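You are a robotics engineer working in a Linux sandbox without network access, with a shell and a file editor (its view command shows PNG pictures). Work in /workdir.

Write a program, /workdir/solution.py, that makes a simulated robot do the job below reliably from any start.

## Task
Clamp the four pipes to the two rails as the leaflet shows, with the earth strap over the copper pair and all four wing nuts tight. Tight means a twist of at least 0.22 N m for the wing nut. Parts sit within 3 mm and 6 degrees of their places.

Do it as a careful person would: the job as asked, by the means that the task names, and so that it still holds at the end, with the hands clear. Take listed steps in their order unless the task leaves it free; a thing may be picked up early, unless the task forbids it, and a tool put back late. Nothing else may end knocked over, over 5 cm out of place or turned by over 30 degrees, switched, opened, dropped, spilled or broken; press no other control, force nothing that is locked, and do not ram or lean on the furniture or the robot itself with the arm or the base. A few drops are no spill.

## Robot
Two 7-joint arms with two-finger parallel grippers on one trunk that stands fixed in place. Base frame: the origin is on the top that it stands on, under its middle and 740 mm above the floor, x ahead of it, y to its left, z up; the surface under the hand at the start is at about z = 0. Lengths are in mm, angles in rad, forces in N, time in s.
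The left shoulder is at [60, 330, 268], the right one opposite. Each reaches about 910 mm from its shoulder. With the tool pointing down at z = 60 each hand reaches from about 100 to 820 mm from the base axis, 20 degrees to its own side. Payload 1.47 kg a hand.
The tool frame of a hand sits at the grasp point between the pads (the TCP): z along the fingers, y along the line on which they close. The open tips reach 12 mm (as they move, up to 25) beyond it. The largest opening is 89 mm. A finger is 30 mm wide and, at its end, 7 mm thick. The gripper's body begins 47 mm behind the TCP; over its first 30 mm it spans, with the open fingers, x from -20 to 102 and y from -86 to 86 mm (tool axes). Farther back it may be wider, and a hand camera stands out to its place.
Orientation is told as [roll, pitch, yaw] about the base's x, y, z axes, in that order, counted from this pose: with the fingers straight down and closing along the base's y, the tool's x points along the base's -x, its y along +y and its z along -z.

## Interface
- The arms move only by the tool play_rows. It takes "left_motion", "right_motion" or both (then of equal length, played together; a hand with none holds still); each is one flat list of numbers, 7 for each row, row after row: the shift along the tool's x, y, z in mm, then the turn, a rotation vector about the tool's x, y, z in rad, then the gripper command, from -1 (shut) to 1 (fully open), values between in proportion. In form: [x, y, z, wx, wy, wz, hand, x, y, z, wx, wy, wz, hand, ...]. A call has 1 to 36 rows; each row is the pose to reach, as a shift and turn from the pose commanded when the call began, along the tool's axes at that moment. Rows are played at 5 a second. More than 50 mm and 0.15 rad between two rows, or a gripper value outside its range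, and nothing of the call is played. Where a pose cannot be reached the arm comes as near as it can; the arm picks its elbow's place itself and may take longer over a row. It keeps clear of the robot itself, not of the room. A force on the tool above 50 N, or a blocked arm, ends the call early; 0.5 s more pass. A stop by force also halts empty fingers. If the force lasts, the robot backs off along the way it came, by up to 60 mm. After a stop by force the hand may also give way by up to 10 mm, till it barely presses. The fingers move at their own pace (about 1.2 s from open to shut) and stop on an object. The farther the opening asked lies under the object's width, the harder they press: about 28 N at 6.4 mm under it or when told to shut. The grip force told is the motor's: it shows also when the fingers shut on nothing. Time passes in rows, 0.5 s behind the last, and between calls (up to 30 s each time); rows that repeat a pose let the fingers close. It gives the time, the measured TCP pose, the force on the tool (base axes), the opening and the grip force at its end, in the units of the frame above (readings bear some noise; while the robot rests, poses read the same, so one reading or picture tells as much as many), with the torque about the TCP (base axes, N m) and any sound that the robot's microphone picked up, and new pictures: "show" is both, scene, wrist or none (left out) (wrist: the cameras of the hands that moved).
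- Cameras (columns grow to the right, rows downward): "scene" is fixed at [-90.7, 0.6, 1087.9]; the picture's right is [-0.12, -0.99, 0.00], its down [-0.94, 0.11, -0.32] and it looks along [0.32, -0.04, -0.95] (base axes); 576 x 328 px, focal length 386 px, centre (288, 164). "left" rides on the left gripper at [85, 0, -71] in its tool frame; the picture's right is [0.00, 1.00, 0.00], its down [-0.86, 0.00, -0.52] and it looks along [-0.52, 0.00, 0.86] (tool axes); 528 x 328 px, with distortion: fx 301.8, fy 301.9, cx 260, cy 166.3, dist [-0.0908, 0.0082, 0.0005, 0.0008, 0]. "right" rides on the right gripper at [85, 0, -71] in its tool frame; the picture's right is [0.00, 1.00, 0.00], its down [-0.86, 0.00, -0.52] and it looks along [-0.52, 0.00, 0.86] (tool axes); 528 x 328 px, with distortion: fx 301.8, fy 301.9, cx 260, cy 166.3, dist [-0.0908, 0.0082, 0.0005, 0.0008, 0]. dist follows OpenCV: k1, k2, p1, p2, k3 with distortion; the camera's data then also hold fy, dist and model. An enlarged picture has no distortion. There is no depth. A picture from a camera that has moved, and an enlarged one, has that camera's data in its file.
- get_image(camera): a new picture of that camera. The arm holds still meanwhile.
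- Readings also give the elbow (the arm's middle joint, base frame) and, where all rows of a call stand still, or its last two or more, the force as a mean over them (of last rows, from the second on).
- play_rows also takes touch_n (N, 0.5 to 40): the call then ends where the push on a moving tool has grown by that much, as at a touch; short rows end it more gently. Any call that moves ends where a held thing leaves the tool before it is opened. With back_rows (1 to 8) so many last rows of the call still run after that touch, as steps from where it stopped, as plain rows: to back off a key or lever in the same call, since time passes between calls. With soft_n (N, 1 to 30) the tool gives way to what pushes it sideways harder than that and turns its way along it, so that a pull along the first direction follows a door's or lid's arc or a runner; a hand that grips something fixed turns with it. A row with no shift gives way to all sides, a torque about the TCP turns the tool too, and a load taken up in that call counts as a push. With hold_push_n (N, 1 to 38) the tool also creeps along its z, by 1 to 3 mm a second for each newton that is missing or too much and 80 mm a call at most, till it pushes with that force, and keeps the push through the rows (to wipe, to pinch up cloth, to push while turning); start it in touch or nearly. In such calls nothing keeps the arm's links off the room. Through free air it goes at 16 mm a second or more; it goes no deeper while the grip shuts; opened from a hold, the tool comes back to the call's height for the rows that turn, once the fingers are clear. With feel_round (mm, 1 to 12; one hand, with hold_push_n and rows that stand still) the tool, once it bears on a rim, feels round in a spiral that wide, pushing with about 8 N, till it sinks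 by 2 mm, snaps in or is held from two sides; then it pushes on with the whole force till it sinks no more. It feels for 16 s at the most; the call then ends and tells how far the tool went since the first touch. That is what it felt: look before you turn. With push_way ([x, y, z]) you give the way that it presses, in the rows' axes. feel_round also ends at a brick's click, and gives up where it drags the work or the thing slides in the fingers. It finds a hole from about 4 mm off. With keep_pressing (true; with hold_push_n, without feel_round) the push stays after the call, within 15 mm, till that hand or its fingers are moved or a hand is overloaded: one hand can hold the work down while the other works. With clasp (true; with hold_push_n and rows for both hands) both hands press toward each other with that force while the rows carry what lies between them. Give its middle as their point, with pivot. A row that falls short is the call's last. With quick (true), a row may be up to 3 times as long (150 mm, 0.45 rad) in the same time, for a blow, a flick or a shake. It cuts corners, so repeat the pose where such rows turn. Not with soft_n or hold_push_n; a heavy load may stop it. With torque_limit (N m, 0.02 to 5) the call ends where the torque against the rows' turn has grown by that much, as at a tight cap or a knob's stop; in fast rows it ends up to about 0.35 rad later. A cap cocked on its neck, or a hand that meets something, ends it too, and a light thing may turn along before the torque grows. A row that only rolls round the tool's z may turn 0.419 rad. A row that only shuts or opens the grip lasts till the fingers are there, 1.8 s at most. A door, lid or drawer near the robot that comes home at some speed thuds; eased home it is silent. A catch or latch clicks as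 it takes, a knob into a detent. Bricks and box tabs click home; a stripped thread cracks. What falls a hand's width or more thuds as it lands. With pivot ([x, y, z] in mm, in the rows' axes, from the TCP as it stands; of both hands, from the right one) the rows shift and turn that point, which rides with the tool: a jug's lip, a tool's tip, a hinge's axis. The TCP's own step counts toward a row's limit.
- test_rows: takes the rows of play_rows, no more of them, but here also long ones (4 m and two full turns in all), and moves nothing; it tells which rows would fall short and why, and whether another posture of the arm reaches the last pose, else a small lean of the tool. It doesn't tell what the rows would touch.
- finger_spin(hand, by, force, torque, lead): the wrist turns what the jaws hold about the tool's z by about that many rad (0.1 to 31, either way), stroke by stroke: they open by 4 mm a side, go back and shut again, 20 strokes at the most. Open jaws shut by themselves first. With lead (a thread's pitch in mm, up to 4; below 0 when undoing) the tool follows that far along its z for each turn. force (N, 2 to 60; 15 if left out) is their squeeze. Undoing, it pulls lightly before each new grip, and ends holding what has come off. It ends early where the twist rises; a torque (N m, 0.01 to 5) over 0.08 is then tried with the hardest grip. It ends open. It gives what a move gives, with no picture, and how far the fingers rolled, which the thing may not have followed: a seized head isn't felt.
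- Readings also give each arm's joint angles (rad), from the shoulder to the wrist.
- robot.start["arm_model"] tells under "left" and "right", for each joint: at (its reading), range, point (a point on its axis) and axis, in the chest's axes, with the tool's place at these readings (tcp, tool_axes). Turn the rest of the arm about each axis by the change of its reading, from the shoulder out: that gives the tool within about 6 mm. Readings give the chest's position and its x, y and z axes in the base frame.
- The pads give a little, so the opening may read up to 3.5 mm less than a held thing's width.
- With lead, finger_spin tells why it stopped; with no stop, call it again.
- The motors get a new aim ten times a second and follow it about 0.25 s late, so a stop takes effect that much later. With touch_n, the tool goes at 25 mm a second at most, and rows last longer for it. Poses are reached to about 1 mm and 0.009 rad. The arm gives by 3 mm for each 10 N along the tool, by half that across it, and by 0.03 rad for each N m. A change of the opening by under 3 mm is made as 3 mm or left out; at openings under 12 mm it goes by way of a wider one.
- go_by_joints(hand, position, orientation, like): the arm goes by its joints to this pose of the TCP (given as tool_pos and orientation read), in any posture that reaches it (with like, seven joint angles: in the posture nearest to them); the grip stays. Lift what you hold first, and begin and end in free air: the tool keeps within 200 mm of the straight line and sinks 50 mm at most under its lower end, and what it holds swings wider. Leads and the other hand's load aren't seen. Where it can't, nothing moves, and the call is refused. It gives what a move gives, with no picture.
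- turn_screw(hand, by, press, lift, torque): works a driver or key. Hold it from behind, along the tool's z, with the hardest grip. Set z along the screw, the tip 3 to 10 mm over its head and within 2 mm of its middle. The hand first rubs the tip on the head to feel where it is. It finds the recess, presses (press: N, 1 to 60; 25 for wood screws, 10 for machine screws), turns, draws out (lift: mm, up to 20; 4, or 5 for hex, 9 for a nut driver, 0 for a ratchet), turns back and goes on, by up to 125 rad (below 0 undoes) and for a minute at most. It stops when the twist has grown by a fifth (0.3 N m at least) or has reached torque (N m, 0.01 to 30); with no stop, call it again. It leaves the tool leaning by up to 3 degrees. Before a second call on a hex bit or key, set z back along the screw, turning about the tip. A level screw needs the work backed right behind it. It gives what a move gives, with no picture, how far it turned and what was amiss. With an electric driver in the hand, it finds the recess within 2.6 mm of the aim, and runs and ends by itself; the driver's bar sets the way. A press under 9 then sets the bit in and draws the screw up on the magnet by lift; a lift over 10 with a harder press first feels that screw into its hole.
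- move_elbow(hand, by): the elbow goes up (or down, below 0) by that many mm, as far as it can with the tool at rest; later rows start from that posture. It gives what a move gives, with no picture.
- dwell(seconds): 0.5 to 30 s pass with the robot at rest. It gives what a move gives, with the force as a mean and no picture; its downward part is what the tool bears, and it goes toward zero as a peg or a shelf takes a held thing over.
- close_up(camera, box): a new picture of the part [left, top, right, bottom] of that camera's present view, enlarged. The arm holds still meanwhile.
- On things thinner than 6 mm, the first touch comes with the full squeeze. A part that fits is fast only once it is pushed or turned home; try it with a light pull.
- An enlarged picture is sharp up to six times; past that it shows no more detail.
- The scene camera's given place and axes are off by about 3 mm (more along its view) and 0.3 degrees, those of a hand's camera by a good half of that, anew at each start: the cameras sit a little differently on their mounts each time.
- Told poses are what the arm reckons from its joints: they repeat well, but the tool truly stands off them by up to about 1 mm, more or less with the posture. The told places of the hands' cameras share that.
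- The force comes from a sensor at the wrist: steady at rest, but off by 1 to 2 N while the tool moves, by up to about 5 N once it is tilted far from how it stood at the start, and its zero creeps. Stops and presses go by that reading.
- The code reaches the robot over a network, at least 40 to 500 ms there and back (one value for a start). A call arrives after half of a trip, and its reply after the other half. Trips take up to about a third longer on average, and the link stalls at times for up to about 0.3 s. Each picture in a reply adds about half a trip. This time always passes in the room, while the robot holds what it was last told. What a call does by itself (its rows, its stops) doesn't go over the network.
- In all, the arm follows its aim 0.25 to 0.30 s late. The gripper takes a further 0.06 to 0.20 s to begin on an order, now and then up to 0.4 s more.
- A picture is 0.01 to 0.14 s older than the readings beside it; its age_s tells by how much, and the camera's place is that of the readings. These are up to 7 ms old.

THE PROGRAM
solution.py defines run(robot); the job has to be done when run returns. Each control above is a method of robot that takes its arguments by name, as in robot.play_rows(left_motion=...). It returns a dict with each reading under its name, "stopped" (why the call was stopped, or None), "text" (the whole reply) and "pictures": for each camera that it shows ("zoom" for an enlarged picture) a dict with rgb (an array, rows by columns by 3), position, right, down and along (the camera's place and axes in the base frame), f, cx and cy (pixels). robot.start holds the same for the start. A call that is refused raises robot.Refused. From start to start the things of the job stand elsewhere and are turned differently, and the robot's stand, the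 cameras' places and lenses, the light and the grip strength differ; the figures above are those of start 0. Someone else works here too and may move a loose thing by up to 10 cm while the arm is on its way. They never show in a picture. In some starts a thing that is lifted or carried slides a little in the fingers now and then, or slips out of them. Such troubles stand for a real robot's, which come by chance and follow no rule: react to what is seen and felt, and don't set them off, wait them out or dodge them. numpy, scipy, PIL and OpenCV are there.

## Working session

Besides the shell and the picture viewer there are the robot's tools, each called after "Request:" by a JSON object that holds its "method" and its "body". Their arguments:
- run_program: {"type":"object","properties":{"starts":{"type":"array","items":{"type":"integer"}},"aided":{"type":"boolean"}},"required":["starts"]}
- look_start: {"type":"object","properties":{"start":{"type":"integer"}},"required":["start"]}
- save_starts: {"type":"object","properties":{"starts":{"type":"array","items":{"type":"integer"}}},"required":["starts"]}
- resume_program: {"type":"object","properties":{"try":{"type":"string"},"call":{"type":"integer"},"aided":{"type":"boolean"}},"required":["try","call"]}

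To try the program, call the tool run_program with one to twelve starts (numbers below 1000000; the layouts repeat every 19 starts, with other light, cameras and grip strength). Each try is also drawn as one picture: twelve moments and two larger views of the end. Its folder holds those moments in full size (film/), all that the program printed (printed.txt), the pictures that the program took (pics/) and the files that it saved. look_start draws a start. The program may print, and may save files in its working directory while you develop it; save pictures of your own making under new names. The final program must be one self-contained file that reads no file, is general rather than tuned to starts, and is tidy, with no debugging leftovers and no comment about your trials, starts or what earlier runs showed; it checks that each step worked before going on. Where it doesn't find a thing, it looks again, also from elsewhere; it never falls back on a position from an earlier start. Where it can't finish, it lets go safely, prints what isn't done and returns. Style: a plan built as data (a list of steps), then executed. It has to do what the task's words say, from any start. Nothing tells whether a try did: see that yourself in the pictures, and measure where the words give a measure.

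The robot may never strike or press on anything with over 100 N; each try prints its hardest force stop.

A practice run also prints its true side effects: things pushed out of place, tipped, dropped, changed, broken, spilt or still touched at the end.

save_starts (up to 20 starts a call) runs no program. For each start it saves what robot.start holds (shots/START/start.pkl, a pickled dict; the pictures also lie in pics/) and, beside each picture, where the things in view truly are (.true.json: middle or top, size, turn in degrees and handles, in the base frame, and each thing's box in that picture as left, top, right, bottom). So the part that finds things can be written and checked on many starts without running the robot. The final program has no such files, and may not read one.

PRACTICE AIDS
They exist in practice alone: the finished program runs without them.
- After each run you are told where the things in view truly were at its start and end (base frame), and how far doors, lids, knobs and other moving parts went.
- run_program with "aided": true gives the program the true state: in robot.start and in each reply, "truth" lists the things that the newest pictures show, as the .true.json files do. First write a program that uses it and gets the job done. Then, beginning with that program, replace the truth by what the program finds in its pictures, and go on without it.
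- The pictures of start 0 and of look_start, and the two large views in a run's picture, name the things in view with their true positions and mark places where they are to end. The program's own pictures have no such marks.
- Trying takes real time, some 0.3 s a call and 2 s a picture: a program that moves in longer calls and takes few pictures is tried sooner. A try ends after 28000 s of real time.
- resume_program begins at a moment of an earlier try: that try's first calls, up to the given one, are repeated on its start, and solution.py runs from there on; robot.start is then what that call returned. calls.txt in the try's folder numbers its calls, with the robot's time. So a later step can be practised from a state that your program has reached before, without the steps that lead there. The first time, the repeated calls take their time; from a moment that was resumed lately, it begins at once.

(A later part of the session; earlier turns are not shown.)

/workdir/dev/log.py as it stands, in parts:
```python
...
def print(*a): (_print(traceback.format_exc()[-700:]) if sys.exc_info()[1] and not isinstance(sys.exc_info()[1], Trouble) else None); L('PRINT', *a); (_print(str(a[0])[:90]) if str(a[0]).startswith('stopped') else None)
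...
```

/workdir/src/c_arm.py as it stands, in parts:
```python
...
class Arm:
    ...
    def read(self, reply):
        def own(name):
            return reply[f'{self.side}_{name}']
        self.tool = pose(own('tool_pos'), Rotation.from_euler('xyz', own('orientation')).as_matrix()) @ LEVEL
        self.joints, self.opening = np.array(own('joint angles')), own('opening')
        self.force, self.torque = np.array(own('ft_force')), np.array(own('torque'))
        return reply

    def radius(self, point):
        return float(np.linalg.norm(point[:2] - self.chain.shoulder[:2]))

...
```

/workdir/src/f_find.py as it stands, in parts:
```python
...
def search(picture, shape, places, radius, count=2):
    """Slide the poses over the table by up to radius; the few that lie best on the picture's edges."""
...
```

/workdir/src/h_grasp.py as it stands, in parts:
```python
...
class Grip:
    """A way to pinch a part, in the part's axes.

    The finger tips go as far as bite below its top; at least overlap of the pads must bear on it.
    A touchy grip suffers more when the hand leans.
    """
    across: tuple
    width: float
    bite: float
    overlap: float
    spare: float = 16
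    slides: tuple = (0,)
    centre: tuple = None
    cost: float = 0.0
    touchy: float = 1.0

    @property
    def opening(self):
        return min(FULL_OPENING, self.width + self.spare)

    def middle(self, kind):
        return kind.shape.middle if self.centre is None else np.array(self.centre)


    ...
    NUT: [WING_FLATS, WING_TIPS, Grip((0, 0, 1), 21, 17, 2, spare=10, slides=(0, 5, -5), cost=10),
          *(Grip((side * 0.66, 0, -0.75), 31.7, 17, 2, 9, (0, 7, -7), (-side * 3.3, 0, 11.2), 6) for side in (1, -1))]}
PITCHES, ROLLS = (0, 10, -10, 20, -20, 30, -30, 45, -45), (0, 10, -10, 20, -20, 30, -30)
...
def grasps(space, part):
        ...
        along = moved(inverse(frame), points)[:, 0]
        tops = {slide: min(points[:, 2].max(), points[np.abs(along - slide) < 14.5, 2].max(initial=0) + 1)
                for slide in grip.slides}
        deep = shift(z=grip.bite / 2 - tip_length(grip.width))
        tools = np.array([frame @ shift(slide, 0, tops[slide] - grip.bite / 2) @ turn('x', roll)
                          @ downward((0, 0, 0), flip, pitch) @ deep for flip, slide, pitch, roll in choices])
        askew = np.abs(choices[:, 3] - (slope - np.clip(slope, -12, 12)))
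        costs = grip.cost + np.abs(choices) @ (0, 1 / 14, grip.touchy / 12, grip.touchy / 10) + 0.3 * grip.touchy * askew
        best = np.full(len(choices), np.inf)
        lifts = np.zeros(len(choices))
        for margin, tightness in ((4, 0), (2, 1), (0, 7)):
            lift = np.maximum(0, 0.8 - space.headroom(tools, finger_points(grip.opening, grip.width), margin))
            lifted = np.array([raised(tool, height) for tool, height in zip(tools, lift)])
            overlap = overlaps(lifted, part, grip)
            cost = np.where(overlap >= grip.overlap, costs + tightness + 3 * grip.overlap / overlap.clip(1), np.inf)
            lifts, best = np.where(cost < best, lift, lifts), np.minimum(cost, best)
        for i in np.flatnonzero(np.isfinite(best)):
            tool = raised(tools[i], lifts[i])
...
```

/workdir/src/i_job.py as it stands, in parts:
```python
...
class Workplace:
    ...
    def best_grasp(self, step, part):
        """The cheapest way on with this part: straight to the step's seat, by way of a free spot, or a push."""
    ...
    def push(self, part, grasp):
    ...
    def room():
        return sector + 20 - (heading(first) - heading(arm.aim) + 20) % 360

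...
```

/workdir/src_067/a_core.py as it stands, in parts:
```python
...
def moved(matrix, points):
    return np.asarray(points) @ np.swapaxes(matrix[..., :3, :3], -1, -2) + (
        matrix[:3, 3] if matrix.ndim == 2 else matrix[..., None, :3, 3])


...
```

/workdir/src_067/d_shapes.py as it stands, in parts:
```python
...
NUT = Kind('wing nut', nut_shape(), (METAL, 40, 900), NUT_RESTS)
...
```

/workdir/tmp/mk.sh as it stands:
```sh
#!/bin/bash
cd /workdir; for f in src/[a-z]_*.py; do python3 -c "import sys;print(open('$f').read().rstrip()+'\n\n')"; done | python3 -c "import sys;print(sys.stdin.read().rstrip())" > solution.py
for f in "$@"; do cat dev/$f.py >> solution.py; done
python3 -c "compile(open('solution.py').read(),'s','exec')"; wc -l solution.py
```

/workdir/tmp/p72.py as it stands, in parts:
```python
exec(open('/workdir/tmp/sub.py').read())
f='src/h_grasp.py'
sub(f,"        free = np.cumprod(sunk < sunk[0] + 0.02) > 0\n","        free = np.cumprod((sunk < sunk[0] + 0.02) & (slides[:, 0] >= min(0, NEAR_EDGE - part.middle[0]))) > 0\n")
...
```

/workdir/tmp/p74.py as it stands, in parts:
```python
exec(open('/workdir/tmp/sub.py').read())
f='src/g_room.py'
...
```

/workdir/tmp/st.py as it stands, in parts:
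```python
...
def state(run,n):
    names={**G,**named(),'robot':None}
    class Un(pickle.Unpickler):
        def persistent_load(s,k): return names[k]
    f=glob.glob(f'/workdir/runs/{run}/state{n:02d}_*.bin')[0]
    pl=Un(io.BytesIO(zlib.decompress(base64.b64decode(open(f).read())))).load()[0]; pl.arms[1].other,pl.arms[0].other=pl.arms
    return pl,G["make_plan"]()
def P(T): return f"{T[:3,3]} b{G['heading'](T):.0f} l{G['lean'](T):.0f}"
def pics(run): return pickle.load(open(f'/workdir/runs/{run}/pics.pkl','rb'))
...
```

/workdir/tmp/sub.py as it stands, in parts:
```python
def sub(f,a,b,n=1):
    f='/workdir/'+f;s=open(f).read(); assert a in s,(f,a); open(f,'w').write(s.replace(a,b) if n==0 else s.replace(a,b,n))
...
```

Request:
{"method": "run_program", "body": {"starts": [160,155,167,168,169,157,159,228]}}

```text
start 160: the program ran to its end; ended at 189 s after 117 calls; force stops 0; side effects: none; picture: runs/071_start160/film.png
truly, at the start (base frame, mm): small clamp saddle middle [196.0, -202.0, 11.0], turned -94.0 degrees; small clamp top middle [281.0, -536.0, 11.0], turned 137.0 degrees; hot copper pipe middle [340.0, 103.0, 17.0], turned -90.0 degrees; small clamp saddle middle [421.0, -578.0, 11.0], turned 156.0 degrees; small clamp top middle [450.0, -301.0, 11.0], turned -29.0 degrees; cold copper pipe middle [340.0, 153.0, 17.0], turned -90.0 degrees; large clamp saddle middle [220.0, -391.0, 14.0], turned 154.0 degrees; large clamp top middle [327.0, -359.0, 13.0], turned -75.0 degrees; waste pipe middle [340.0, 208.0, 22.0], turned -90.0 degrees; large clamp saddle middle [582.0, -450.0, 14.0], turned 40.0 degrees; large clamp top middle [415.0, -409.0, 13.0], turned -99.0 degrees; waste pipe middle [340.0, 269.0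, 22.0], turned -90.0 degrees; earth strap middle [124.0, 112.0, 10.0], turned 136.0 degrees; leaflet middle [641.0, -96.0, 133.0], turned -90.0 degrees; lock bolt middle [278.0, -814.0, 32.0], turned -90.0 degrees; rail plug middle [390.0, -837.0, 23.0], turned -90.0 degrees
truly, at the end (base frame, mm): small clamp saddle middle [196.0, -202.0, 11.0], turned -94.0 degrees; small clamp top middle [281.0, -536.0, 11.0], turned 137.0 degrees; hot copper pipe middle [340.0, 103.0, 17.0], turned -90.0 degrees; small clamp saddle middle [421.0, -578.0, 11.0], turned 156.0 degrees; small clamp top middle [450.0, -301.0, 11.0], turned -29.0 degrees; cold copper pipe middle [340.0, 153.0, 17.0], turned -90.0 degrees; large clamp saddle middle [220.0, -391.0, 14.0], turned 154.0 degrees; large clamp top middle [327.0, -359.0, 13.0], turned -75.0 degrees; waste pipe middle [340.0, 208.0, 22.0], turned -90.0 degrees; large clamp saddle middle [582.0, -450.0, 14.0], turned 40.0 degrees; large clamp top middle [415.0, -409.0, 13.0], turned -99.0 degrees; waste pipe middle [340.0, 269.0, 22.0], turned -90.0 degrees; earth strap middle [124.0, 112.0, 10.0], turned 136.0 degrees; wing nut middle [480.0, -483.0, 11.0], turned 1.0 degrees; wing nut middle [320.0, -649.0, 11.0], turned 93.0 degrees; lock bolt middle [212.0, -866.0, 32.0], turned -90.0 degrees
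RESULT wing nut [  41. -230.] 0 61
RESULT wing nut [  94. -441.] 0 39
end 189.3 116

start 155: the program ran to its end; ended at 110 s after 59 calls; force stops 0; side effects: none; picture: runs/071_start155/film.png
truly, at the start (base frame, mm): small clamp saddle middle [361.0, -427.0, 11.0], turned -91.0 degrees; small clamp top middle [106.0, -33.0, 11.0], turned 27.0 degrees; hot copper pipe middle [340.0, 203.0, 17.0], turned -90.0 degrees; small clamp saddle middle [178.0, -170.0, 11.0], turned -100.0 degrees; small clamp top middle [474.0, -243.0, 11.0], turned -82.0 degrees; cold copper pipe middle [340.0, 253.0, 17.0], turned -90.0 degrees; large clamp saddle middle [208.0, -319.0, 14.0], turned 15.0 degrees; large clamp top middle [543.0, -322.0, 13.0], turned -77.0 degrees; waste pipe middle [340.0, 308.0, 22.0], turned -90.0 degrees; large clamp saddle middle [179.0, -456.0, 14.0], turned 165.0 degrees; large clamp top middle [439.0, -400.0, 13.0], turned 132.0 degrees; waste pipe middle [340.0, 369.0, 22.0], turned -90.0 degrees; earth strap middle [72.0, 144.0, 10.0], turned -104.0 degrees; wing nut middle [309.0, 151.0, 7.0], turned -65.0 degrees; wing nut middle [444.0, 159.0, 7.0], turned 16.0 degrees; wing nut middle [199.0, -78.0, 7.0], turned -53.0 degrees
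truly, at the end (base frame, mm): small clamp saddle middle [361.0, -427.0, 11.0], turned -91.0 degrees; small clamp top middle [106.0, -33.0, 11.0], turned 27.0 degrees; hot copper pipe middle [340.0, 203.0, 17.0], turned -90.0 degrees; small clamp saddle middle [178.0, -170.0, 11.0], turned -100.0 degrees; small clamp top middle [474.0, -243.0, 11.0], turned -82.0 degrees; cold copper pipe middle [340.0, 253.0, 17.0], turned -90.0 degrees; large clamp saddle middle [208.0, -319.0, 14.0], turned 15.0 degrees; large clamp top middle [543.0, -322.0, 13.0], turned -77.0 degrees; waste pipe middle [340.0, 308.0, 22.0], turned -90.0 degrees; large clamp saddle middle [179.0, -456.0, 14.0], turned 165.0 degrees; large clamp top middle [439.0, -400.0, 13.0], turned 132.0 degrees; wing nut middle [309.0, 151.0, 7.0], turned -65.0 degrees; wing nut middle [444.0, 159.0, 7.0], turned 16.0 degrees; wing nut middle [199.0, -78.0, 7.0], turned -53.0 degrees; wing nut middle [473.0, -126.0, 7.0], turned 43.0 degrees; lock bolt middle [212.0, -766.0, 32.0], turned -90.0 degrees
end 109.4 59

start 167: the program ran to its end; ended at 173 s after 96 calls; force stops 0; side effects: none; picture: runs/071_start167/film.png
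truly, at the start (base frame, mm): small clamp saddle middle [171.0, -565.0, 11.0], turned -75.0 degrees; small clamp top middle [575.0, -762.0, 11.0], turned -63.0 degrees; hot copper pipe middle [340.0, -197.0, 17.0], turned -90.0 degrees; small clamp saddle middle [293.0, -674.0, 11.0], turned 133.0 degrees; small clamp top middle [456.0, -611.0, 11.0], turned -94.0 degrees; cold copper pipe middle [340.0, -147.0, 17.0], turned -90.0 degrees; large clamp saddle middle [53.0, -579.0, 14.0], turned 72.0 degrees; large clamp top middle [112.0, -740.0, 13.0], turned 100.0 degrees; waste pipe middle [340.0, -92.0, 22.0], turned -90.0 degrees; large clamp saddle middle [203.0, -727.0, 14.0], turned -104.0 degrees; large clamp top middle [393.0, -755.0, 13.0], turned 123.0 degrees; waste pipe middle [340.0, -31.0, 22.0], turned -90.0 degrees; wing nut middle [150.0, -381.0, 7.0], turned 9.0 degrees; wing nut middle [204.0, -295.0, 7.0], turned -124.0 degrees; wing nut middle [233.0, -389.0, 7.0], turned 22.0 degrees; wing nut middle [192.0, -450.0, 7.0], turned -154.0 degrees
truly, at the end (base frame, mm): small clamp saddle middle [171.0, -565.0, 11.0], turned -75.0 degrees; small clamp top middle [575.0, -762.0, 11.0], turned -63.0 degrees; hot copper pipe middle [340.0, -197.0, 17.0], turned -90.0 degrees; small clamp saddle middle [293.0, -674.0, 11.0], turned 133.0 degrees; small clamp top middle [456.0, -611.0, 11.0], turned -94.0 degrees; cold copper pipe middle [340.0, -147.0, 17.0], turned -90.0 degrees; large clamp saddle middle [53.0, -579.0, 14.0], turned 72.0 degrees; large clamp top middle [112.0, -740.0, 13.0], turned 100.0 degrees; waste pipe middle [340.0, -92.0, 22.0], turned -90.0 degrees; large clamp saddle middle [203.0, -727.0, 14.0], turned -104.0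 degrees; large clamp top middle [393.0, -755.0, 13.0], turned 123.0 degrees; waste pipe middle [340.0, -31.0, 22.0], turned -90.0 degrees; earth strap middle [114.0, -96.0, 10.0], turned 87.0 degrees; wing nut middle [320.0, 82.0, 7.0], turned 103.0 degrees; wing nut middle [233.0, -389.0, 7.0], turned 22.0 degrees
RESULT wing nut [ 148. -381.] 0 94
end 173.1 96

start 168: the program ran to its end; ended at 178 s after 88 calls; force stops 0; side effects: none; picture: runs/071_start168/film.png
truly, at the start (base frame, mm): small clamp saddle middle [183.0, -528.0, 11.0], turned -35.0 degrees; small clamp top middle [528.0, -652.0, 11.0], turned -107.0 degrees; hot copper pipe middle [340.0, -97.0, 17.0], turned -90.0 degrees; small clamp saddle middle [351.0, -621.0, 11.0], turned -119.0 degrees; small clamp top middle [342.0, -523.0, 11.0], turned 72.0 degrees; cold copper pipe middle [340.0, -47.0, 17.0], turned -90.0 degrees; large clamp saddle middle [65.0, -689.0, 14.0], turned 171.0 degrees; large clamp top middle [321.0, -733.0, 13.0], turned -143.0 degrees; waste pipe middle [340.0, 8.0, 22.0], turned -90.0 degrees; large clamp saddle middle [53.0, -540.0, 14.0], turned -118.0 degrees; large clamp top middle [466.0, -543.0, 13.0], turned -81.0 degrees; waste pipe middle [340.0, 69.0, 22.0], turned -90.0 degrees; wing nut middle [105.0, -444.0, 7.0], turned 9.0 degrees; wing nut middle [480.0, -283.0, 7.0], turned -156.0 degrees; wing nut middle [195.0, -276.0, 7.0], turned 71.0 degrees; wing nut middle [483.0, -377.0, 7.0], turned -50.0 degrees
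truly, at the end (base frame, mm): small clamp saddle middle [183.0, -528.0, 11.0], turned -35.0 degrees; small clamp top middle [528.0, -652.0, 11.0], turned -107.0 degrees; hot copper pipe middle [340.0, -97.0, 17.0], turned -90.0 degrees; small clamp saddle middle [351.0, -621.0, 11.0], turned -119.0 degrees; small clamp top middle [342.0, -523.0, 11.0], turned 72.0 degrees; cold copper pipe middle [340.0, -47.0, 17.0], turned -90.0 degrees; large clamp saddle middle [65.0, -689.0, 14.0], turned 171.0 degrees; large clamp top middle [321.0, -733.0, 13.0], turned -143.0 degrees; waste pipe middle [340.0, 8.0, 22.0], turned -90.0 degrees; large clamp saddle middle [53.0, -540.0, 14.0], turned -118.0 degrees; large clamp top middle [466.0, -543.0, 13.0], turned -81.0 degrees; waste pipe middle [340.0, 69.0, 22.0], turned -90.0 degrees; earth strap middle [161.0, -142.0, 10.0], turned 117.0 degrees; wing nut middle [434.0, -692.0, 11.0], turned 118.0 degrees; wing nut middle [480.0, -283.0, 7.0], turned -156.0 degrees; wing nut middle [195.0, -276.0, 7.0], turned 71.0 degrees
RESULT wing nut [ 104. -444.] 0 61
end 177.9 88

start 169: the program ran to its end; ended at 81 s after 45 calls; force stops 0; side effects: none; picture: runs/071_start169/film.png
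truly, at the start (base frame, mm): small clamp saddle middle [454.0, -598.0, 11.0], turned 4.0 degrees; small clamp top middle [466.0, -743.0, 11.0], turned -166.0 degrees; hot copper pipe middle [340.0, -197.0, 17.0], turned -90.0 degrees; small clamp saddle middle [226.0, -641.0, 11.0], turned -19.0 degrees; small clamp top middle [311.0, -683.0, 11.0], turned -106.0 degrees; cold copper pipe middle [340.0, -147.0, 17.0], turned -90.0 degrees; large clamp saddle middle [57.0, -519.0, 14.0], turned -43.0 degrees; large clamp top middle [158.0, -835.0, 13.0], turned -68.0 degrees; waste pipe middle [340.0, -92.0, 22.0], turned -90.0 degrees; large clamp saddle middle [330.0, -794.0, 14.0], turned 110.0 degrees; large clamp top middle [426.0, -888.0, 13.0], turned -26.0 degrees; waste pipe middle [340.0, -31.0, 22.0], turned -90.0 degrees; wing nut middle [229.0, -514.0, 7.0], turned 55.0 degrees; wing nut middle [80.0, -739.0, 7.0], turned -66.0 degrees; wing nut middle [212.0, -296.0, 7.0], turned -86.0 degrees
truly, at the end (base frame, mm): small clamp saddle middle [454.0, -598.0, 11.0], turned 4.0 degrees; small clamp top middle [466.0, -743.0, 11.0], turned -166.0 degrees; hot copper pipe middle [340.0, -197.0, 17.0], turned -90.0 degrees; small clamp saddle middle [226.0, -641.0, 11.0], turned -19.0 degrees; small clamp top middle [311.0, -683.0, 11.0], turned -106.0 degrees; cold copper pipe middle [340.0, -147.0, 17.0], turned -90.0 degrees; large clamp saddle middle [57.0, -519.0, 14.0], turned -43.0 degrees; large clamp top middle [158.0, -835.0, 13.0], turned -68.0 degrees; waste pipe middle [340.0, -92.0, 22.0], turned -90.0 degrees; large clamp saddle middle [330.0, -794.0, 14.0], turned 110.0 degrees; large clamp top middle [426.0, -888.0, 13.0], turned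 -26.0 degrees; waste pipe middle [340.0, -31.0, 22.0], turned -90.0 degrees; earth strap middle [175.0, -62.0, 10.0], turned -74.0 degrees; wing nut middle [229.0, -514.0, 7.0], turned 55.0 degrees; wing nut middle [80.0, -739.0, 7.0], turned -66.0 degrees; wing nut middle [144.0, -229.0, 7.0], turned 176.0 degrees
end 81.3 45

start 157: the program ran to its end; ended at 210 s after 122 calls; force stops 0; side effects: none; picture: runs/071_start157/film.png
truly, at the start (base frame, mm): small clamp saddle middle [94.0, 88.0, 11.0], turned 179.0 degrees; small clamp top middle [143.0, -34.0, 11.0], turned -49.0 degrees; hot copper pipe middle [340.0, 303.0, 17.0], turned -90.0 degrees; small clamp saddle middle [238.0, -129.0, 11.0], turned -36.0 degrees; small clamp top middle [614.0, -203.0, 11.0], turned -65.0 degrees; cold copper pipe middle [340.0, 353.0, 17.0], turned -90.0 degrees; large clamp saddle middle [103.0, -153.0, 14.0], turned -60.0 degrees; large clamp top middle [380.0, -107.0, 13.0], turned 170.0 degrees; waste pipe middle [340.0, 408.0, 22.0], turned -90.0 degrees; large clamp saddle middle [251.0, -381.0, 14.0], turned -97.0 degrees; large clamp top middle [406.0, -324.0, 13.0], turned 108.0 degrees; waste pipe middle [340.0, 469.0, 22.0], turned -90.0 degrees; earth strap middle [150.0, 248.0, 10.0], turned -4.0 degrees; wing nut middle [35.0, 176.0, 7.0], turned -54.0 degrees; wing nut middle [135.0, 175.0, 7.0], turned 30.0 degrees; wing nut middle [447.0, 4.0, 7.0], turned -2.0 degrees
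truly, at the end (base frame, mm): small clamp saddle middle [94.0, 88.0, 11.0], turned 179.0 degrees; small clamp top middle [143.0, -34.0, 11.0], turned -49.0 degrees; hot copper pipe middle [340.0, 303.0, 17.0], turned -90.0 degrees; small clamp saddle middle [238.0, -129.0, 11.0], turned -36.0 degrees; small clamp top middle [614.0, -203.0, 11.0], turned -65.0 degrees; cold copper pipe middle [340.0, 353.0, 17.0], turned -90.0 degrees; large clamp saddle middle [103.0, -153.0, 14.0], turned -60.0 degrees; large clamp top middle [380.0, -107.0, 13.0], turned 170.0 degrees; waste pipe middle [340.0, 408.0, 22.0], turned -90.0 degrees; large clamp saddle middle [251.0, -381.0, 14.0], turned -97.0 degrees; large clamp top middle [406.0, -324.0, 13.0], turned 108.0 degrees; waste pipe middle [340.0, 469.0, 22.0], turned -90.0 degrees; earth strap middle [559.0, -370.0, 10.0], turned -120.0 degrees; wing nut middle [89.0, 401.0, 6.0], turned 124.0 degrees; wing nut middle [35.0, 176.0, 7.0], turned -54.0 degrees; wing nut middle [136.0, 175.0, 7.0], turned 30.0 degrees
RESULT earth strap [149. 248.] 0 68
RESULT wing nut [ 81. 416.] FAILED 41
end 209.7 115

start 159: the program ran to its end; ended at 152 s after 102 calls; force stops 0; side effects: none; picture: runs/071_start159/film.png
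truly, at the start (base frame, mm): small clamp saddle middle [112.0, -30.0, 11.0], turned 10.0 degrees; small clamp top middle [394.0, -168.0, 11.0], turned 168.0 degrees; hot copper pipe middle [340.0, 303.0, 17.0], turned -90.0 degrees; small clamp saddle middle [523.0, -280.0, 11.0], turned -125.0 degrees; small clamp top middle [440.0, -98.0, 11.0], turned -151.0 degrees; cold copper pipe middle [340.0, 353.0, 17.0], turned -90.0 degrees; large clamp saddle middle [232.0, -318.0, 14.0], turned -91.0 degrees; large clamp top middle [297.0, -244.0, 13.0], turned 99.0 degrees; waste pipe middle [340.0, 408.0, 22.0], turned -90.0 degrees; large clamp saddle middle [149.0, -141.0, 14.0], turned 99.0 degrees; large clamp top middle [404.0, -266.0, 13.0], turned 23.0 degrees; waste pipe middle [340.0, 469.0, 22.0], turned -90.0 degrees; earth strap middle [171.0, 489.0, 10.0], turned 73.0 degrees; wing nut middle [166.0, 364.0, 7.0], turned 126.0 degrees; wing nut middle [290.0, -111.0, 7.0], turned 130.0 degrees; wing nut middle [129.0, 39.0, 7.0], turned 33.0 degrees
truly, at the end (base frame, mm): small clamp top middle [394.0, -168.0, 11.0], turned 168.0 degrees; hot copper pipe middle [340.0, 303.0, 17.0], turned -90.0 degrees; small clamp saddle middle [523.0, -280.0, 11.0], turned -125.0 degrees; small clamp top middle [440.0, -98.0, 11.0], turned -151.0 degrees; cold copper pipe middle [340.0, 353.0, 17.0], turned -90.0 degrees; large clamp saddle middle [232.0, -318.0, 14.0], turned -91.0 degrees; large clamp top middle [297.0, -244.0, 13.0], turned 99.0 degrees; waste pipe middle [340.0, 408.0, 22.0], turned -90.0 degrees; large clamp saddle middle [149.0, -141.0, 14.0], turned 99.0 degrees; large clamp top middle [404.0, -266.0, 13.0], turned 23.0 degrees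; waste pipe middle [340.0, 469.0, 22.0], turned -90.0 degrees; earth strap middle [171.0, 489.0, 10.0], turned 73.0 degrees; wing nut middle [392.0, 569.0, 11.0], turned 91.0 degrees; wing nut middle [290.0, -111.0, 7.0], turned 130.0 degrees; connector channel middle [170.0, -885.0, 12.0], turned -92.0 degrees; short splice rail middle [265.0, -800.0, 23.0], turned -93.0 degrees
RESULT wing nut [165. 363.] 0 67
end 151.6 102

start 228: the program ran to its end; ended at 281 s after 147 calls; force stops 0; side effects: none; picture: runs/071_start228/film.png
truly, at the start (base frame, mm): small clamp top middle [332.0, -246.0, 11.0], turned 52.0 degrees; hot copper pipe middle [340.0, 203.0, 17.0], turned -90.0 degrees; small clamp saddle middle [230.0, -254.0, 11.0], turned 99.0 degrees; small clamp top middle [41.0, -119.0, 11.0], turned 77.0 degrees; cold copper pipe middle [340.0, 253.0, 17.0], turned -90.0 degrees; large clamp saddle middle [177.0, -467.0, 14.0], turned 122.0 degrees; large clamp top middle [375.0, -441.0, 13.0], turned -74.0 degrees; waste pipe middle [340.0, 308.0, 22.0], turned -90.0 degrees; large clamp saddle middle [248.0, -373.0, 14.0], turned -88.0 degrees; large clamp top middle [442.0, -229.0, 13.0], turned 57.0 degrees; waste pipe middle [340.0, 369.0, 22.0], turned -90.0 degrees; wing nut middle [421.0, 158.0, 7.0], turned -168.0 degrees; wing nut middle [451.0, 27.0, 7.0], turned 34.0 degrees; wing nut middle [29.0, -238.0, 7.0], turned 116.0 degrees; leaflet middle [630.0, 4.0, 133.0], turned -80.0 degrees; lock bolt middle [278.0, -714.0, 32.0], turned -90.0 degrees
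truly, at the end (base frame, mm): small clamp saddle middle [145.0, -121.0, 11.0], turned 8.0 degrees; small clamp top middle [332.0, -246.0, 11.0], turned 52.0 degrees; hot copper pipe middle [340.0, 203.0, 17.0], turned -90.0 degrees; small clamp saddle middle [230.0, -254.0, 11.0], turned 99.0 degrees; small clamp top middle [41.0, -119.0, 11.0], turned 77.0 degrees; cold copper pipe middle [340.0, 253.0, 17.0], turned -90.0 degrees; large clamp saddle middle [177.0, -467.0, 14.0], turned 122.0 degrees; large clamp top middle [375.0, -441.0, 13.0], turned -74.0 degrees; waste pipe middle [340.0, 308.0, 22.0], turned -90.0 degrees; large clamp saddle middle [248.0, -373.0, 14.0], turned -88.0 degrees; large clamp top middle [442.0, -229.0, 13.0], turned 57.0 degrees; waste pipe middle [340.0, 369.0, 22.0], turned -90.0 degrees; earth strap middle [180.0, 234.0, 10.0], turned -71.0 degrees; wing nut middle [421.0, 158.0, 7.0], turned -168.0 degrees; wing nut middle [451.0, 27.0, 7.0], turned 34.0 degrees; wing nut middle [358.0, -134.0, 10.0], turned 55.0 degrees
RESULT wing nut [  28. -240.] 2 196
end 281.1 147
```

```bash
cd /workdir; cut -c1-230 runs/071_start157/log.txt | awk -F'[][|]' '$3>=80' | head -40; cut -c1-200 runs/071_start228/log.txt | grep -v "test\|play" | sed -n 4,40p; grep -l LEANT runs/071*/log.txt
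```

```text
[152|81]     play r {'touch_n': 3} [ 559.7 -374.8   39.2] F [ 1.5  0.3 -0.6] Tz 0.09 w 22.0 q7 1.009 ['st 11 (right hand): touch']
[159|86]     play r {'touch_n': 3} [ 557.2 -373.4   38.2] F [ 1.1  0.7 -1. ] Tz 0.04 w 22.0 q7 1.363 ['st 11 (right hand): touch']
[162|88] SET DOWN [ 559.6 -369.3   10. ]
[162|88] PRINT RESULT earth strap [149. 248.  10.] 0 68
[174|94] inspect wing nut [ 82.  414.6   6.7] moved [ 0.8 -1.2 -0.1] q0.73 up-0.18 
[177|96] PICK wing nut left w 31.7 [ 87.8 426.9  29.1] b76 l45 cost 24.9 relay
[180|97]     play l {'touch_n': 2} [ 88.4 428.6  27.6] F [-0.7 -0.6  1.1] Tz 0.04 w 40.9 q7 0.007 ['st 8 (left hand): touch']
[182|99]     play l  [ 88.6 429.3  29.2] F [-0.1  0.   2.3] Tz 0.02 w 0.0 q7 0.007 ['st 1 (left hand): the held thing left the tool']
[185|101] PRINT trouble the fingers shut on 0 mm instead of 32 mm
[188|104] inspect wing nut [ 88.2 400.1   6.1] moved [  6.2 -14.5  -0.6] q0.83 up-0.41 
[196|108] inspect wing nut [ 88.5 400.2   6. ] moved [ 0.3  0.2 -0.1] q0.88 up-0.41 
[196|109]    test left hand would fall short: row 4, 5, 6 (row 4: the arm would meet the robot's body; short by 23.0 mm and 0.0 rad; another posture of the arm reaches the last pose)
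[202|112] inspect wing nut [ 87.4 399.2   6.1] moved [-1.1 -1.1  0.1] q0.81 up-0.41 
[202|113]    test left hand would fall short: row 4, 5, 6 (row 4: the arm would meet the robot's body; short by 13.0 mm and 0.0 rad; another posture of the arm reaches the last pose)
[202|114]    test left hand would fall short: row 4, 5, 6 (row 4: the arm would meet the robot's body; short by 20.0 mm and 0.0 rad; another posture of the arm reaches the last pose)
[202|114] PRINT trouble no hand gets at the wing nut
[202|114] PRINT trouble no hand gets at the wing nut
[202|114] PRINT trouble no hand gets at the wing nut
[202|114] PRINT trouble no hand gets at the wing nut
[202|114] PRINT trouble no hand gets at the wing nut
[202|114] PRINT trouble no hand gets at the wing nut
[202|114] PRINT trouble no hand gets at the wing nut
[202|114] PRINT RESULT wing nut [ 81. 416.   7.] FAILED 41
[210|115] END cpu 29.209297894 rss 215
[109|68] inspect wing nut [  29.  -237.8    6.5] moved [ 0.6  1.7 -0.3] q0.74 up-0.18 
[112|70] PUSH wing nut right [  29.  -237.8    6.5] [  -3.5 -250.2   31.1] b108 l33 by [139.3  68.    0. ] cost 28.4
[129|76] SEARCH wing nut [ 126.7 -190.1    6.5] {}
[142|82] found [ 83. -12.] q0.79 u-0.2; [450.  27.] q0.93 u-0.2; [420. 158.] q0.92 u-0.2; [ 105. -231.] q0.74 u-0.2
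[151|89] inspect wing nut [ 104.7 -231.5    6. ] moved [-0.  -0.8 -0.8] q0.79 up-0.40 
[154|91] PICK wing nut left w 31.7 [ 103.  -221.3   29.8] b115 l30 cost 26.3 relay
[160|96]   load [0. 0. 0. 0. 0. 0.] borne 0.45 w31.5 
[165|99]     go_b l  [ 285.  -111.   325.2] F [-0.2  0.1  0.2] Tz 0.0 w 0.0 q7 -1.662 ['stopped (left hand): the held thing left the tool']
[165|99] PRINT trouble the wing nut slipped out of the fingers
[165|99] SEARCH wing nut [ 285.  -111.   325.2] {}
[213|119]   perched wing nut at [ -55. -115.] 4 views: [-66.9 -68.5  40.3] [0.9 0.5 0.1] q0.42
[243|133]   perched wing nut at [-55.  -0.] 4 views: [-69.3  56.3  33.8] [0.3 0.  0.9] q0.39
[272|145]   perched wing nut at [  55. -115.] 4 views: [  18.  -125.1   10.6] [-0.  -0.9 -0.4] q0.80
[272|145] found [ 83. -12.] q0.79 u-0.2; [450.  27.] q0.93 u-0.2; [420. 158.] q0.92 u-0.2; [ 358. -135.] q0.80 u-0.4
[272|145] PRINT RESULT wing nut [  28. -240.    7.] 2 196
[281|147] END cpu 48.378066239 rss 337
```

```bash
cd /workdir; cat > tmp/gs.py <<'E'
import glob,re,collections
res=collections.defaultdict(list)
for f in sorted(glob.glob('/workdir/runs/0[5-9]*_start*/log.txt')):
    L=open(f).read().split('\n'); insp=''
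    for i,l in enumerate(L):
        if 'inspect wing nut' in l: insp=l
        m=re.search(r'PICK wing nut (\w+) w ([\d.]+) (\[.*?\]) b(-?\d+) l(\d+) cost ([\d.]+)',l)
        if m and float(m[2]) not in (4,):
            out='?'
            for k in L[i+1:]:
                if 'SET DOWN' in k: out='ok'; break
                if 'PRINT' in k and 'done' not in k: out=k.split(':')[-1].split('trouble')[-1][:40]; break
                if 'PICK' in k: break
            up=re.search(r'up(-?[\d.]+)',insp)
            res[m[2]].append((f.split('/')[-2],m[3],m[4],m[5],m[6],up and up[1],out))
for w,r in res.items():
    print(w,len(r),sum(x[-1]=='ok' for x in r))
    if w!='39':
        for x in r: print('   ',*x)
    else:
        by=collections.defaultdict(list)
        for x in r: by[(int(x[3])+5)//10*10].append(x[-1]=='ok')
        print({k:(sum(v),len(v)) for k,v in sorted(by.items())})
E
python3 tmp/gs.py; for s in 5 24 43 119 138; do grep -H -E "PUSH|PICK wing nut" runs/0[4-9]*_start$s/log.txt 2>/dev/null | awk '{print}' | grep -E "\[ +[0-9]{2}\.[0-9]? +4[0-9]{2}\.|\[ ?[0-9]{2,3}\.[0-9]? +4[0-4][0-9]\." | cut -c1-170; done
```

```text
39 319 279
{0: (169, 185), 10: (79, 94), 20: (10, 12), 30: (9, 12), 50: (12, 16)}
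31.7 27 19
    050_start1 [139.3 241.7  32. ] -31 14 25.6 -0.17 ok
    053_start0 [454.5  25.3  28.3] -8 0 20.1 -0.19 ok
    053_start1 [143.6 242.8  29.1] -32 20 21.6 -0.18 ok
    053_start15 [ 146.1 -381.6   29.1] -33 20 27.5 -0.18 ok
    062_start114 [455.6  24.1  27.9] -8 0 19.9 -0.18 ok
    062_start115 [145.5 241.1  29.1] -33 20 22.0 -0.17 ok
    062_start118 [ 75.3 227.5  29.1] -45 20 25.0 -0.18 ok
    062_start119 [ 88.1 426.3  29.1] 76 45 24.9 -0.17  the wing nut slipped out of the fingers
    062_start120 [ 415.2 -255.2   29.7] 135 10 23.7 -0.36 ok
    063_start132 [ 101.6 -475.1   29.4] -124 45 25.0 0.11 ok
    064_start133 [456.2  25.8  27.4] -8 0 19.8 -0.18 ok
    064_start134 [142.  243.4  27.6] -33 10 21.6 -0.19 ok
    064_start137 [ 75.2 226.2  29.1] -46 20 24.8 -0.17  the wing nut slipped out of the fingers
    064_start138 [ 88.4 428.   29.1] 76 45 24.7 -0.17  the wing nut slipped out of the fingers
    064_start139 [ 415.1 -256.7   29.7] 135 10 23.8 -0.40 ok
    067_start148 [ 145.2 -380.6   29.1] -33 20 28.1 -0.18 ok
    067_start152 [455.2  24.   28.7] -8 0 20.2 -0.18 ok
    068_start156 [ 78.  222.8  27.6] -46 10 24.8 -0.18 ok
    068_start171 [  98.9 -223.1   29.8] 115 30 26.7 -0.41  the fingers shut on 0 mm instead of 32 
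    069_start157 [ 87.6 426.3  29.1] 76 45 25.0 -0.18 ok
    070_start152 [  96.3 -222.7   29.8] 121 30 27.1 -0.41  the fingers shut on 0 mm instead of 32 
    070_start153 [143.4 244.2  27.6] -33 10 21.6 -0.18 ok
    070_start156 [ 77.9 222.6  27.6] -46 10 24.8 -0.18 ok
    070_start171 [  99.4 -221.9   29.8] 120 30 26.7 -0.41  the fingers shut on 0 mm instead of 32 
    071_start157 [ 87.8 426.9  29.1] 76 45 24.9 -0.18  the fingers shut on 0 mm instead of 32 
    071_start167 [ 145.5 -380.5   29.1] -33 20 28.1 -0.18 ok
    071_start228 [ 103.  -221.3   29.8] 115 30 26.3 -0.40  the wing nut slipped out of the fingers
21 12 8
    050_start15 [ 163.8 -382.2   33.6] -166 31 32.8 -0.18  the fingers shut on 0 mm instead of 21 
    050_start5 [447.4   3.7  28.9] -4 0 24.1 -0.16  the fingers shut on 16 mm instead of 21
    059_start46 [  50.8 -218.9   29.4] 52 45 29.1 -0.17 ok
    062_start115 [169.5 304.5  29.5] -8 20 30.5 -0.17 ok
    062_start122 [  52.6 -215.8   29.4] 52 45 28.6 -0.17 ok
    063_start129 [ 162.8 -380.9   33.6] -166 31 33.1 -0.18  the fingers shut on 0 mm instead of 21 
    064_start134 [170.6 304.4  29.5] -8 20 30.5 -0.17 ok
    064_start141 [  51.5 -216.5   29.4] 52 45 28.7 -0.17 ok
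    068_start153 [174.4 304.6  30.1] -9 30 28.5 -0.17  the wing nut slipped out of the fingers
    068_start160 [  50.9 -219.6   29.4] 52 45 29.2 -0.17 ok
    068_start179 [  52.  -217.5   29.4] 52 45 28.9 -0.17 ok
    070_start153 [171.5 304.4  30.1] -9 30 27.7 -0.17 ok
runs/049_start5/log.txt:[914|687] PUSH wing nut left [ 84.2 414.6   6.7] [ 54.  429.   29.6] b79 l45 by [162.2 -30.2   0. ] cost 28.4
runs/050_start5/log.txt:[1422|873] PUSH wing nut left [ 83.9 414.2   6.6] [ 53.6 428.7  29.6] b79 l45 by [162.1 -30.7   0. ] cost 28.5
runs/050_start5/log.txt:[1457|893] PICK wing nut left w 39 [235.9 409.7  25.6] b15 l0 cost 17.7 relay
runs/057_start5/log.txt:[758|565] PUSH wing nut left [ 83.9 414.3   6.6] [ 48.7 424.4  29.6] b94 l45 by [154.6  11.4   0. ] cost 28.9
runs/057_start5/log.txt:[802|583] PUSH wing nut left [161.7 401.6   5.9] [174.3 367.8  30.2] b13 l30 by [-43.8 190.    0. ] cost 19.1
runs/057_start5/log.txt:[835|603] PICK wing nut left w 39 [155.2 434.3  27.1] b-71 l10 cost 14.7 relay
runs/057_start5/log.txt:[897|644] PUSH wing nut left [158.  434.4   6.3] [171.4 404.   30.3] b16 l30 by [-47.8 168.4   0. ] cost 18.1
runs/062_start119/log.txt:[1634|941] PICK wing nut left w 31.7 [ 88.1 426.3  29.1] b76 l45 cost 24.9 relay
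runs/064_start138/log.txt:[1474|871] PICK wing nut left w 31.7 [ 88.4 428.   29.1] b76 l45 cost 24.7 relay
runs/064_start138/log.txt:[1488|883] PICK wing nut left w 39 [101.4 412.8  28.7] b68 l45 cost 23.7 relay
```

```bash
cd /workdir/tmp; cat > ed.py <<'E'
exec(open('/workdir/tmp/sub.py').read())
sub('src/h_grasp.py',"""    A touchy grip suffers more when the hand leans.
""","""    A touchy grip suffers more when the hand leans; slippery is what a lean of over 25 degrees costs besides.
""")
sub('src/h_grasp.py',"""    touchy: float = 1.0
""","""    touchy: float = 1.0
    slippery: float = 0.0
""")
sub('src/h_grasp.py',"""(-side * 3.3, 0, 11.2), 6) for side in (1, -1))]}""","""(-side * 3.3, 0, 11.2), 6, slippery=14)
            for side in (1, -1))]}""")
sub('src/h_grasp.py',"""        best = np.full(len(choices), np.inf)
""","""        costs += grip.slippery * (np.hypot(*choices[:, 2:].T) > 25)
        best = np.full(len(choices), np.inf)
""")
E
python3 ed.py; cat > t3.py <<'E'
from st import *
for run in sys.argv[1:]:
    place,plan=state(run,0); place.detours=Counter()
    step=next(s for s in plan if s.kind is NUT)
    for p in pics(run):
        if p.get('tag')=='insp':
            mid=moved(p['place'],NUT.shape.middle)
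            if min(a.radius(mid) for a in place.arms)>130 or mid[2]>8: continue
            part=min([q for q in place.room.loose if q.kind is NUT],key=lambda q:np.linalg.norm(q.middle-mid)); part.place=p['place']
            g=place.best_grasp(step,part)
            print(run,p['n'],mid[:2].round(),'NONE' if g is None else f"{g.arm.side[0]} w{g.grip.width:.0f} {P(g.tool)} push {np.round(g.push[:2])} c{g.cost:.1f}")
E
python3 t3.py 071_start157 069_start157 071_start228 070_start152 070_start171 070_start190 070_start209
```

```text
071_start157 94 [ 82. 415.] l w0 [ 46.8 424.5  29.6] b94 l45 push [125.  10.] c30.9
071_start157 104 [ 88. 400.] l w0 [ 59.2 427.7  30.4] b-131 l47 push [121. -60.] c39.0
071_start157 108 [ 88. 400.] l w0 [ 59.4 427.8  30.4] b-131 l47 push [121. -60.] c39.2
071_start157 112 [ 87. 399.] l w0 [ 58.1 426.5  30.4] b-130 l47 push [121. -59.] c38.5
071_start228 68 [  29. -238.] r w0 [  -3.5 -250.2   31.1] b108 l33 push [139.  68.] c29.9
071_start228 89 [ 105. -231.] l w0 [  71.8 -233.    30.2] b101 l30 push [74. 14.] c27.9
070_start152 71 [  28. -238.] r w0 [  -4.5 -250.6   31.1] b107 l33 push [113.  54.] c28.8
070_start152 76 [  28. -238.] r w0 [  -4.5 -250.2   31.1] b107 l33 push [112.  55.] c28.6
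070_start152 98 [  99. -233.] l w0 [  66.7 -237.8   30.2] b107 l30 push [91. 28.] c27.1
070_start152 117 [ 116. -238.] l w39 [ 117.5 -227.4   27.1] b83 l10 push [0 0] c15.7
070_start171 71 [  26. -237.] r w0 [  -6.6 -249.    31.1] b107 l33 push [113.  54.] c28.4
070_start171 76 [  27. -236.] r w0 [  -5.5 -248.4   31.1] b107 l33 push [149.  71.] c28.9
070_start171 97 [ 102. -232.] l w0 [  69.6 -236.6   30.2] b106 l30 push [82. 24.] c27.3
070_start171 108 [ 117. -238.] l w39 [ 121.8 -228.1   27.1] b62 l10 push [0 0] c15.2
070_start171 117 [ 116. -237.] l w39 [ 121.4 -227.2   27.1] b62 l10 push [0 0] c15.0
070_start190 70 [  27. -237.] r w0 [  -5.5 -249.1   31.1] b108 l33 push [139.  68.] c29.5
070_start209 69 [  30. -238.] r w0 [  -2.8 -250.1   31.1] b108 l33 push [112.  55.] c28.5
```

```bash
cd /workdir; tmp/mk.sh log e22
```

```text
2678 solution.py
```

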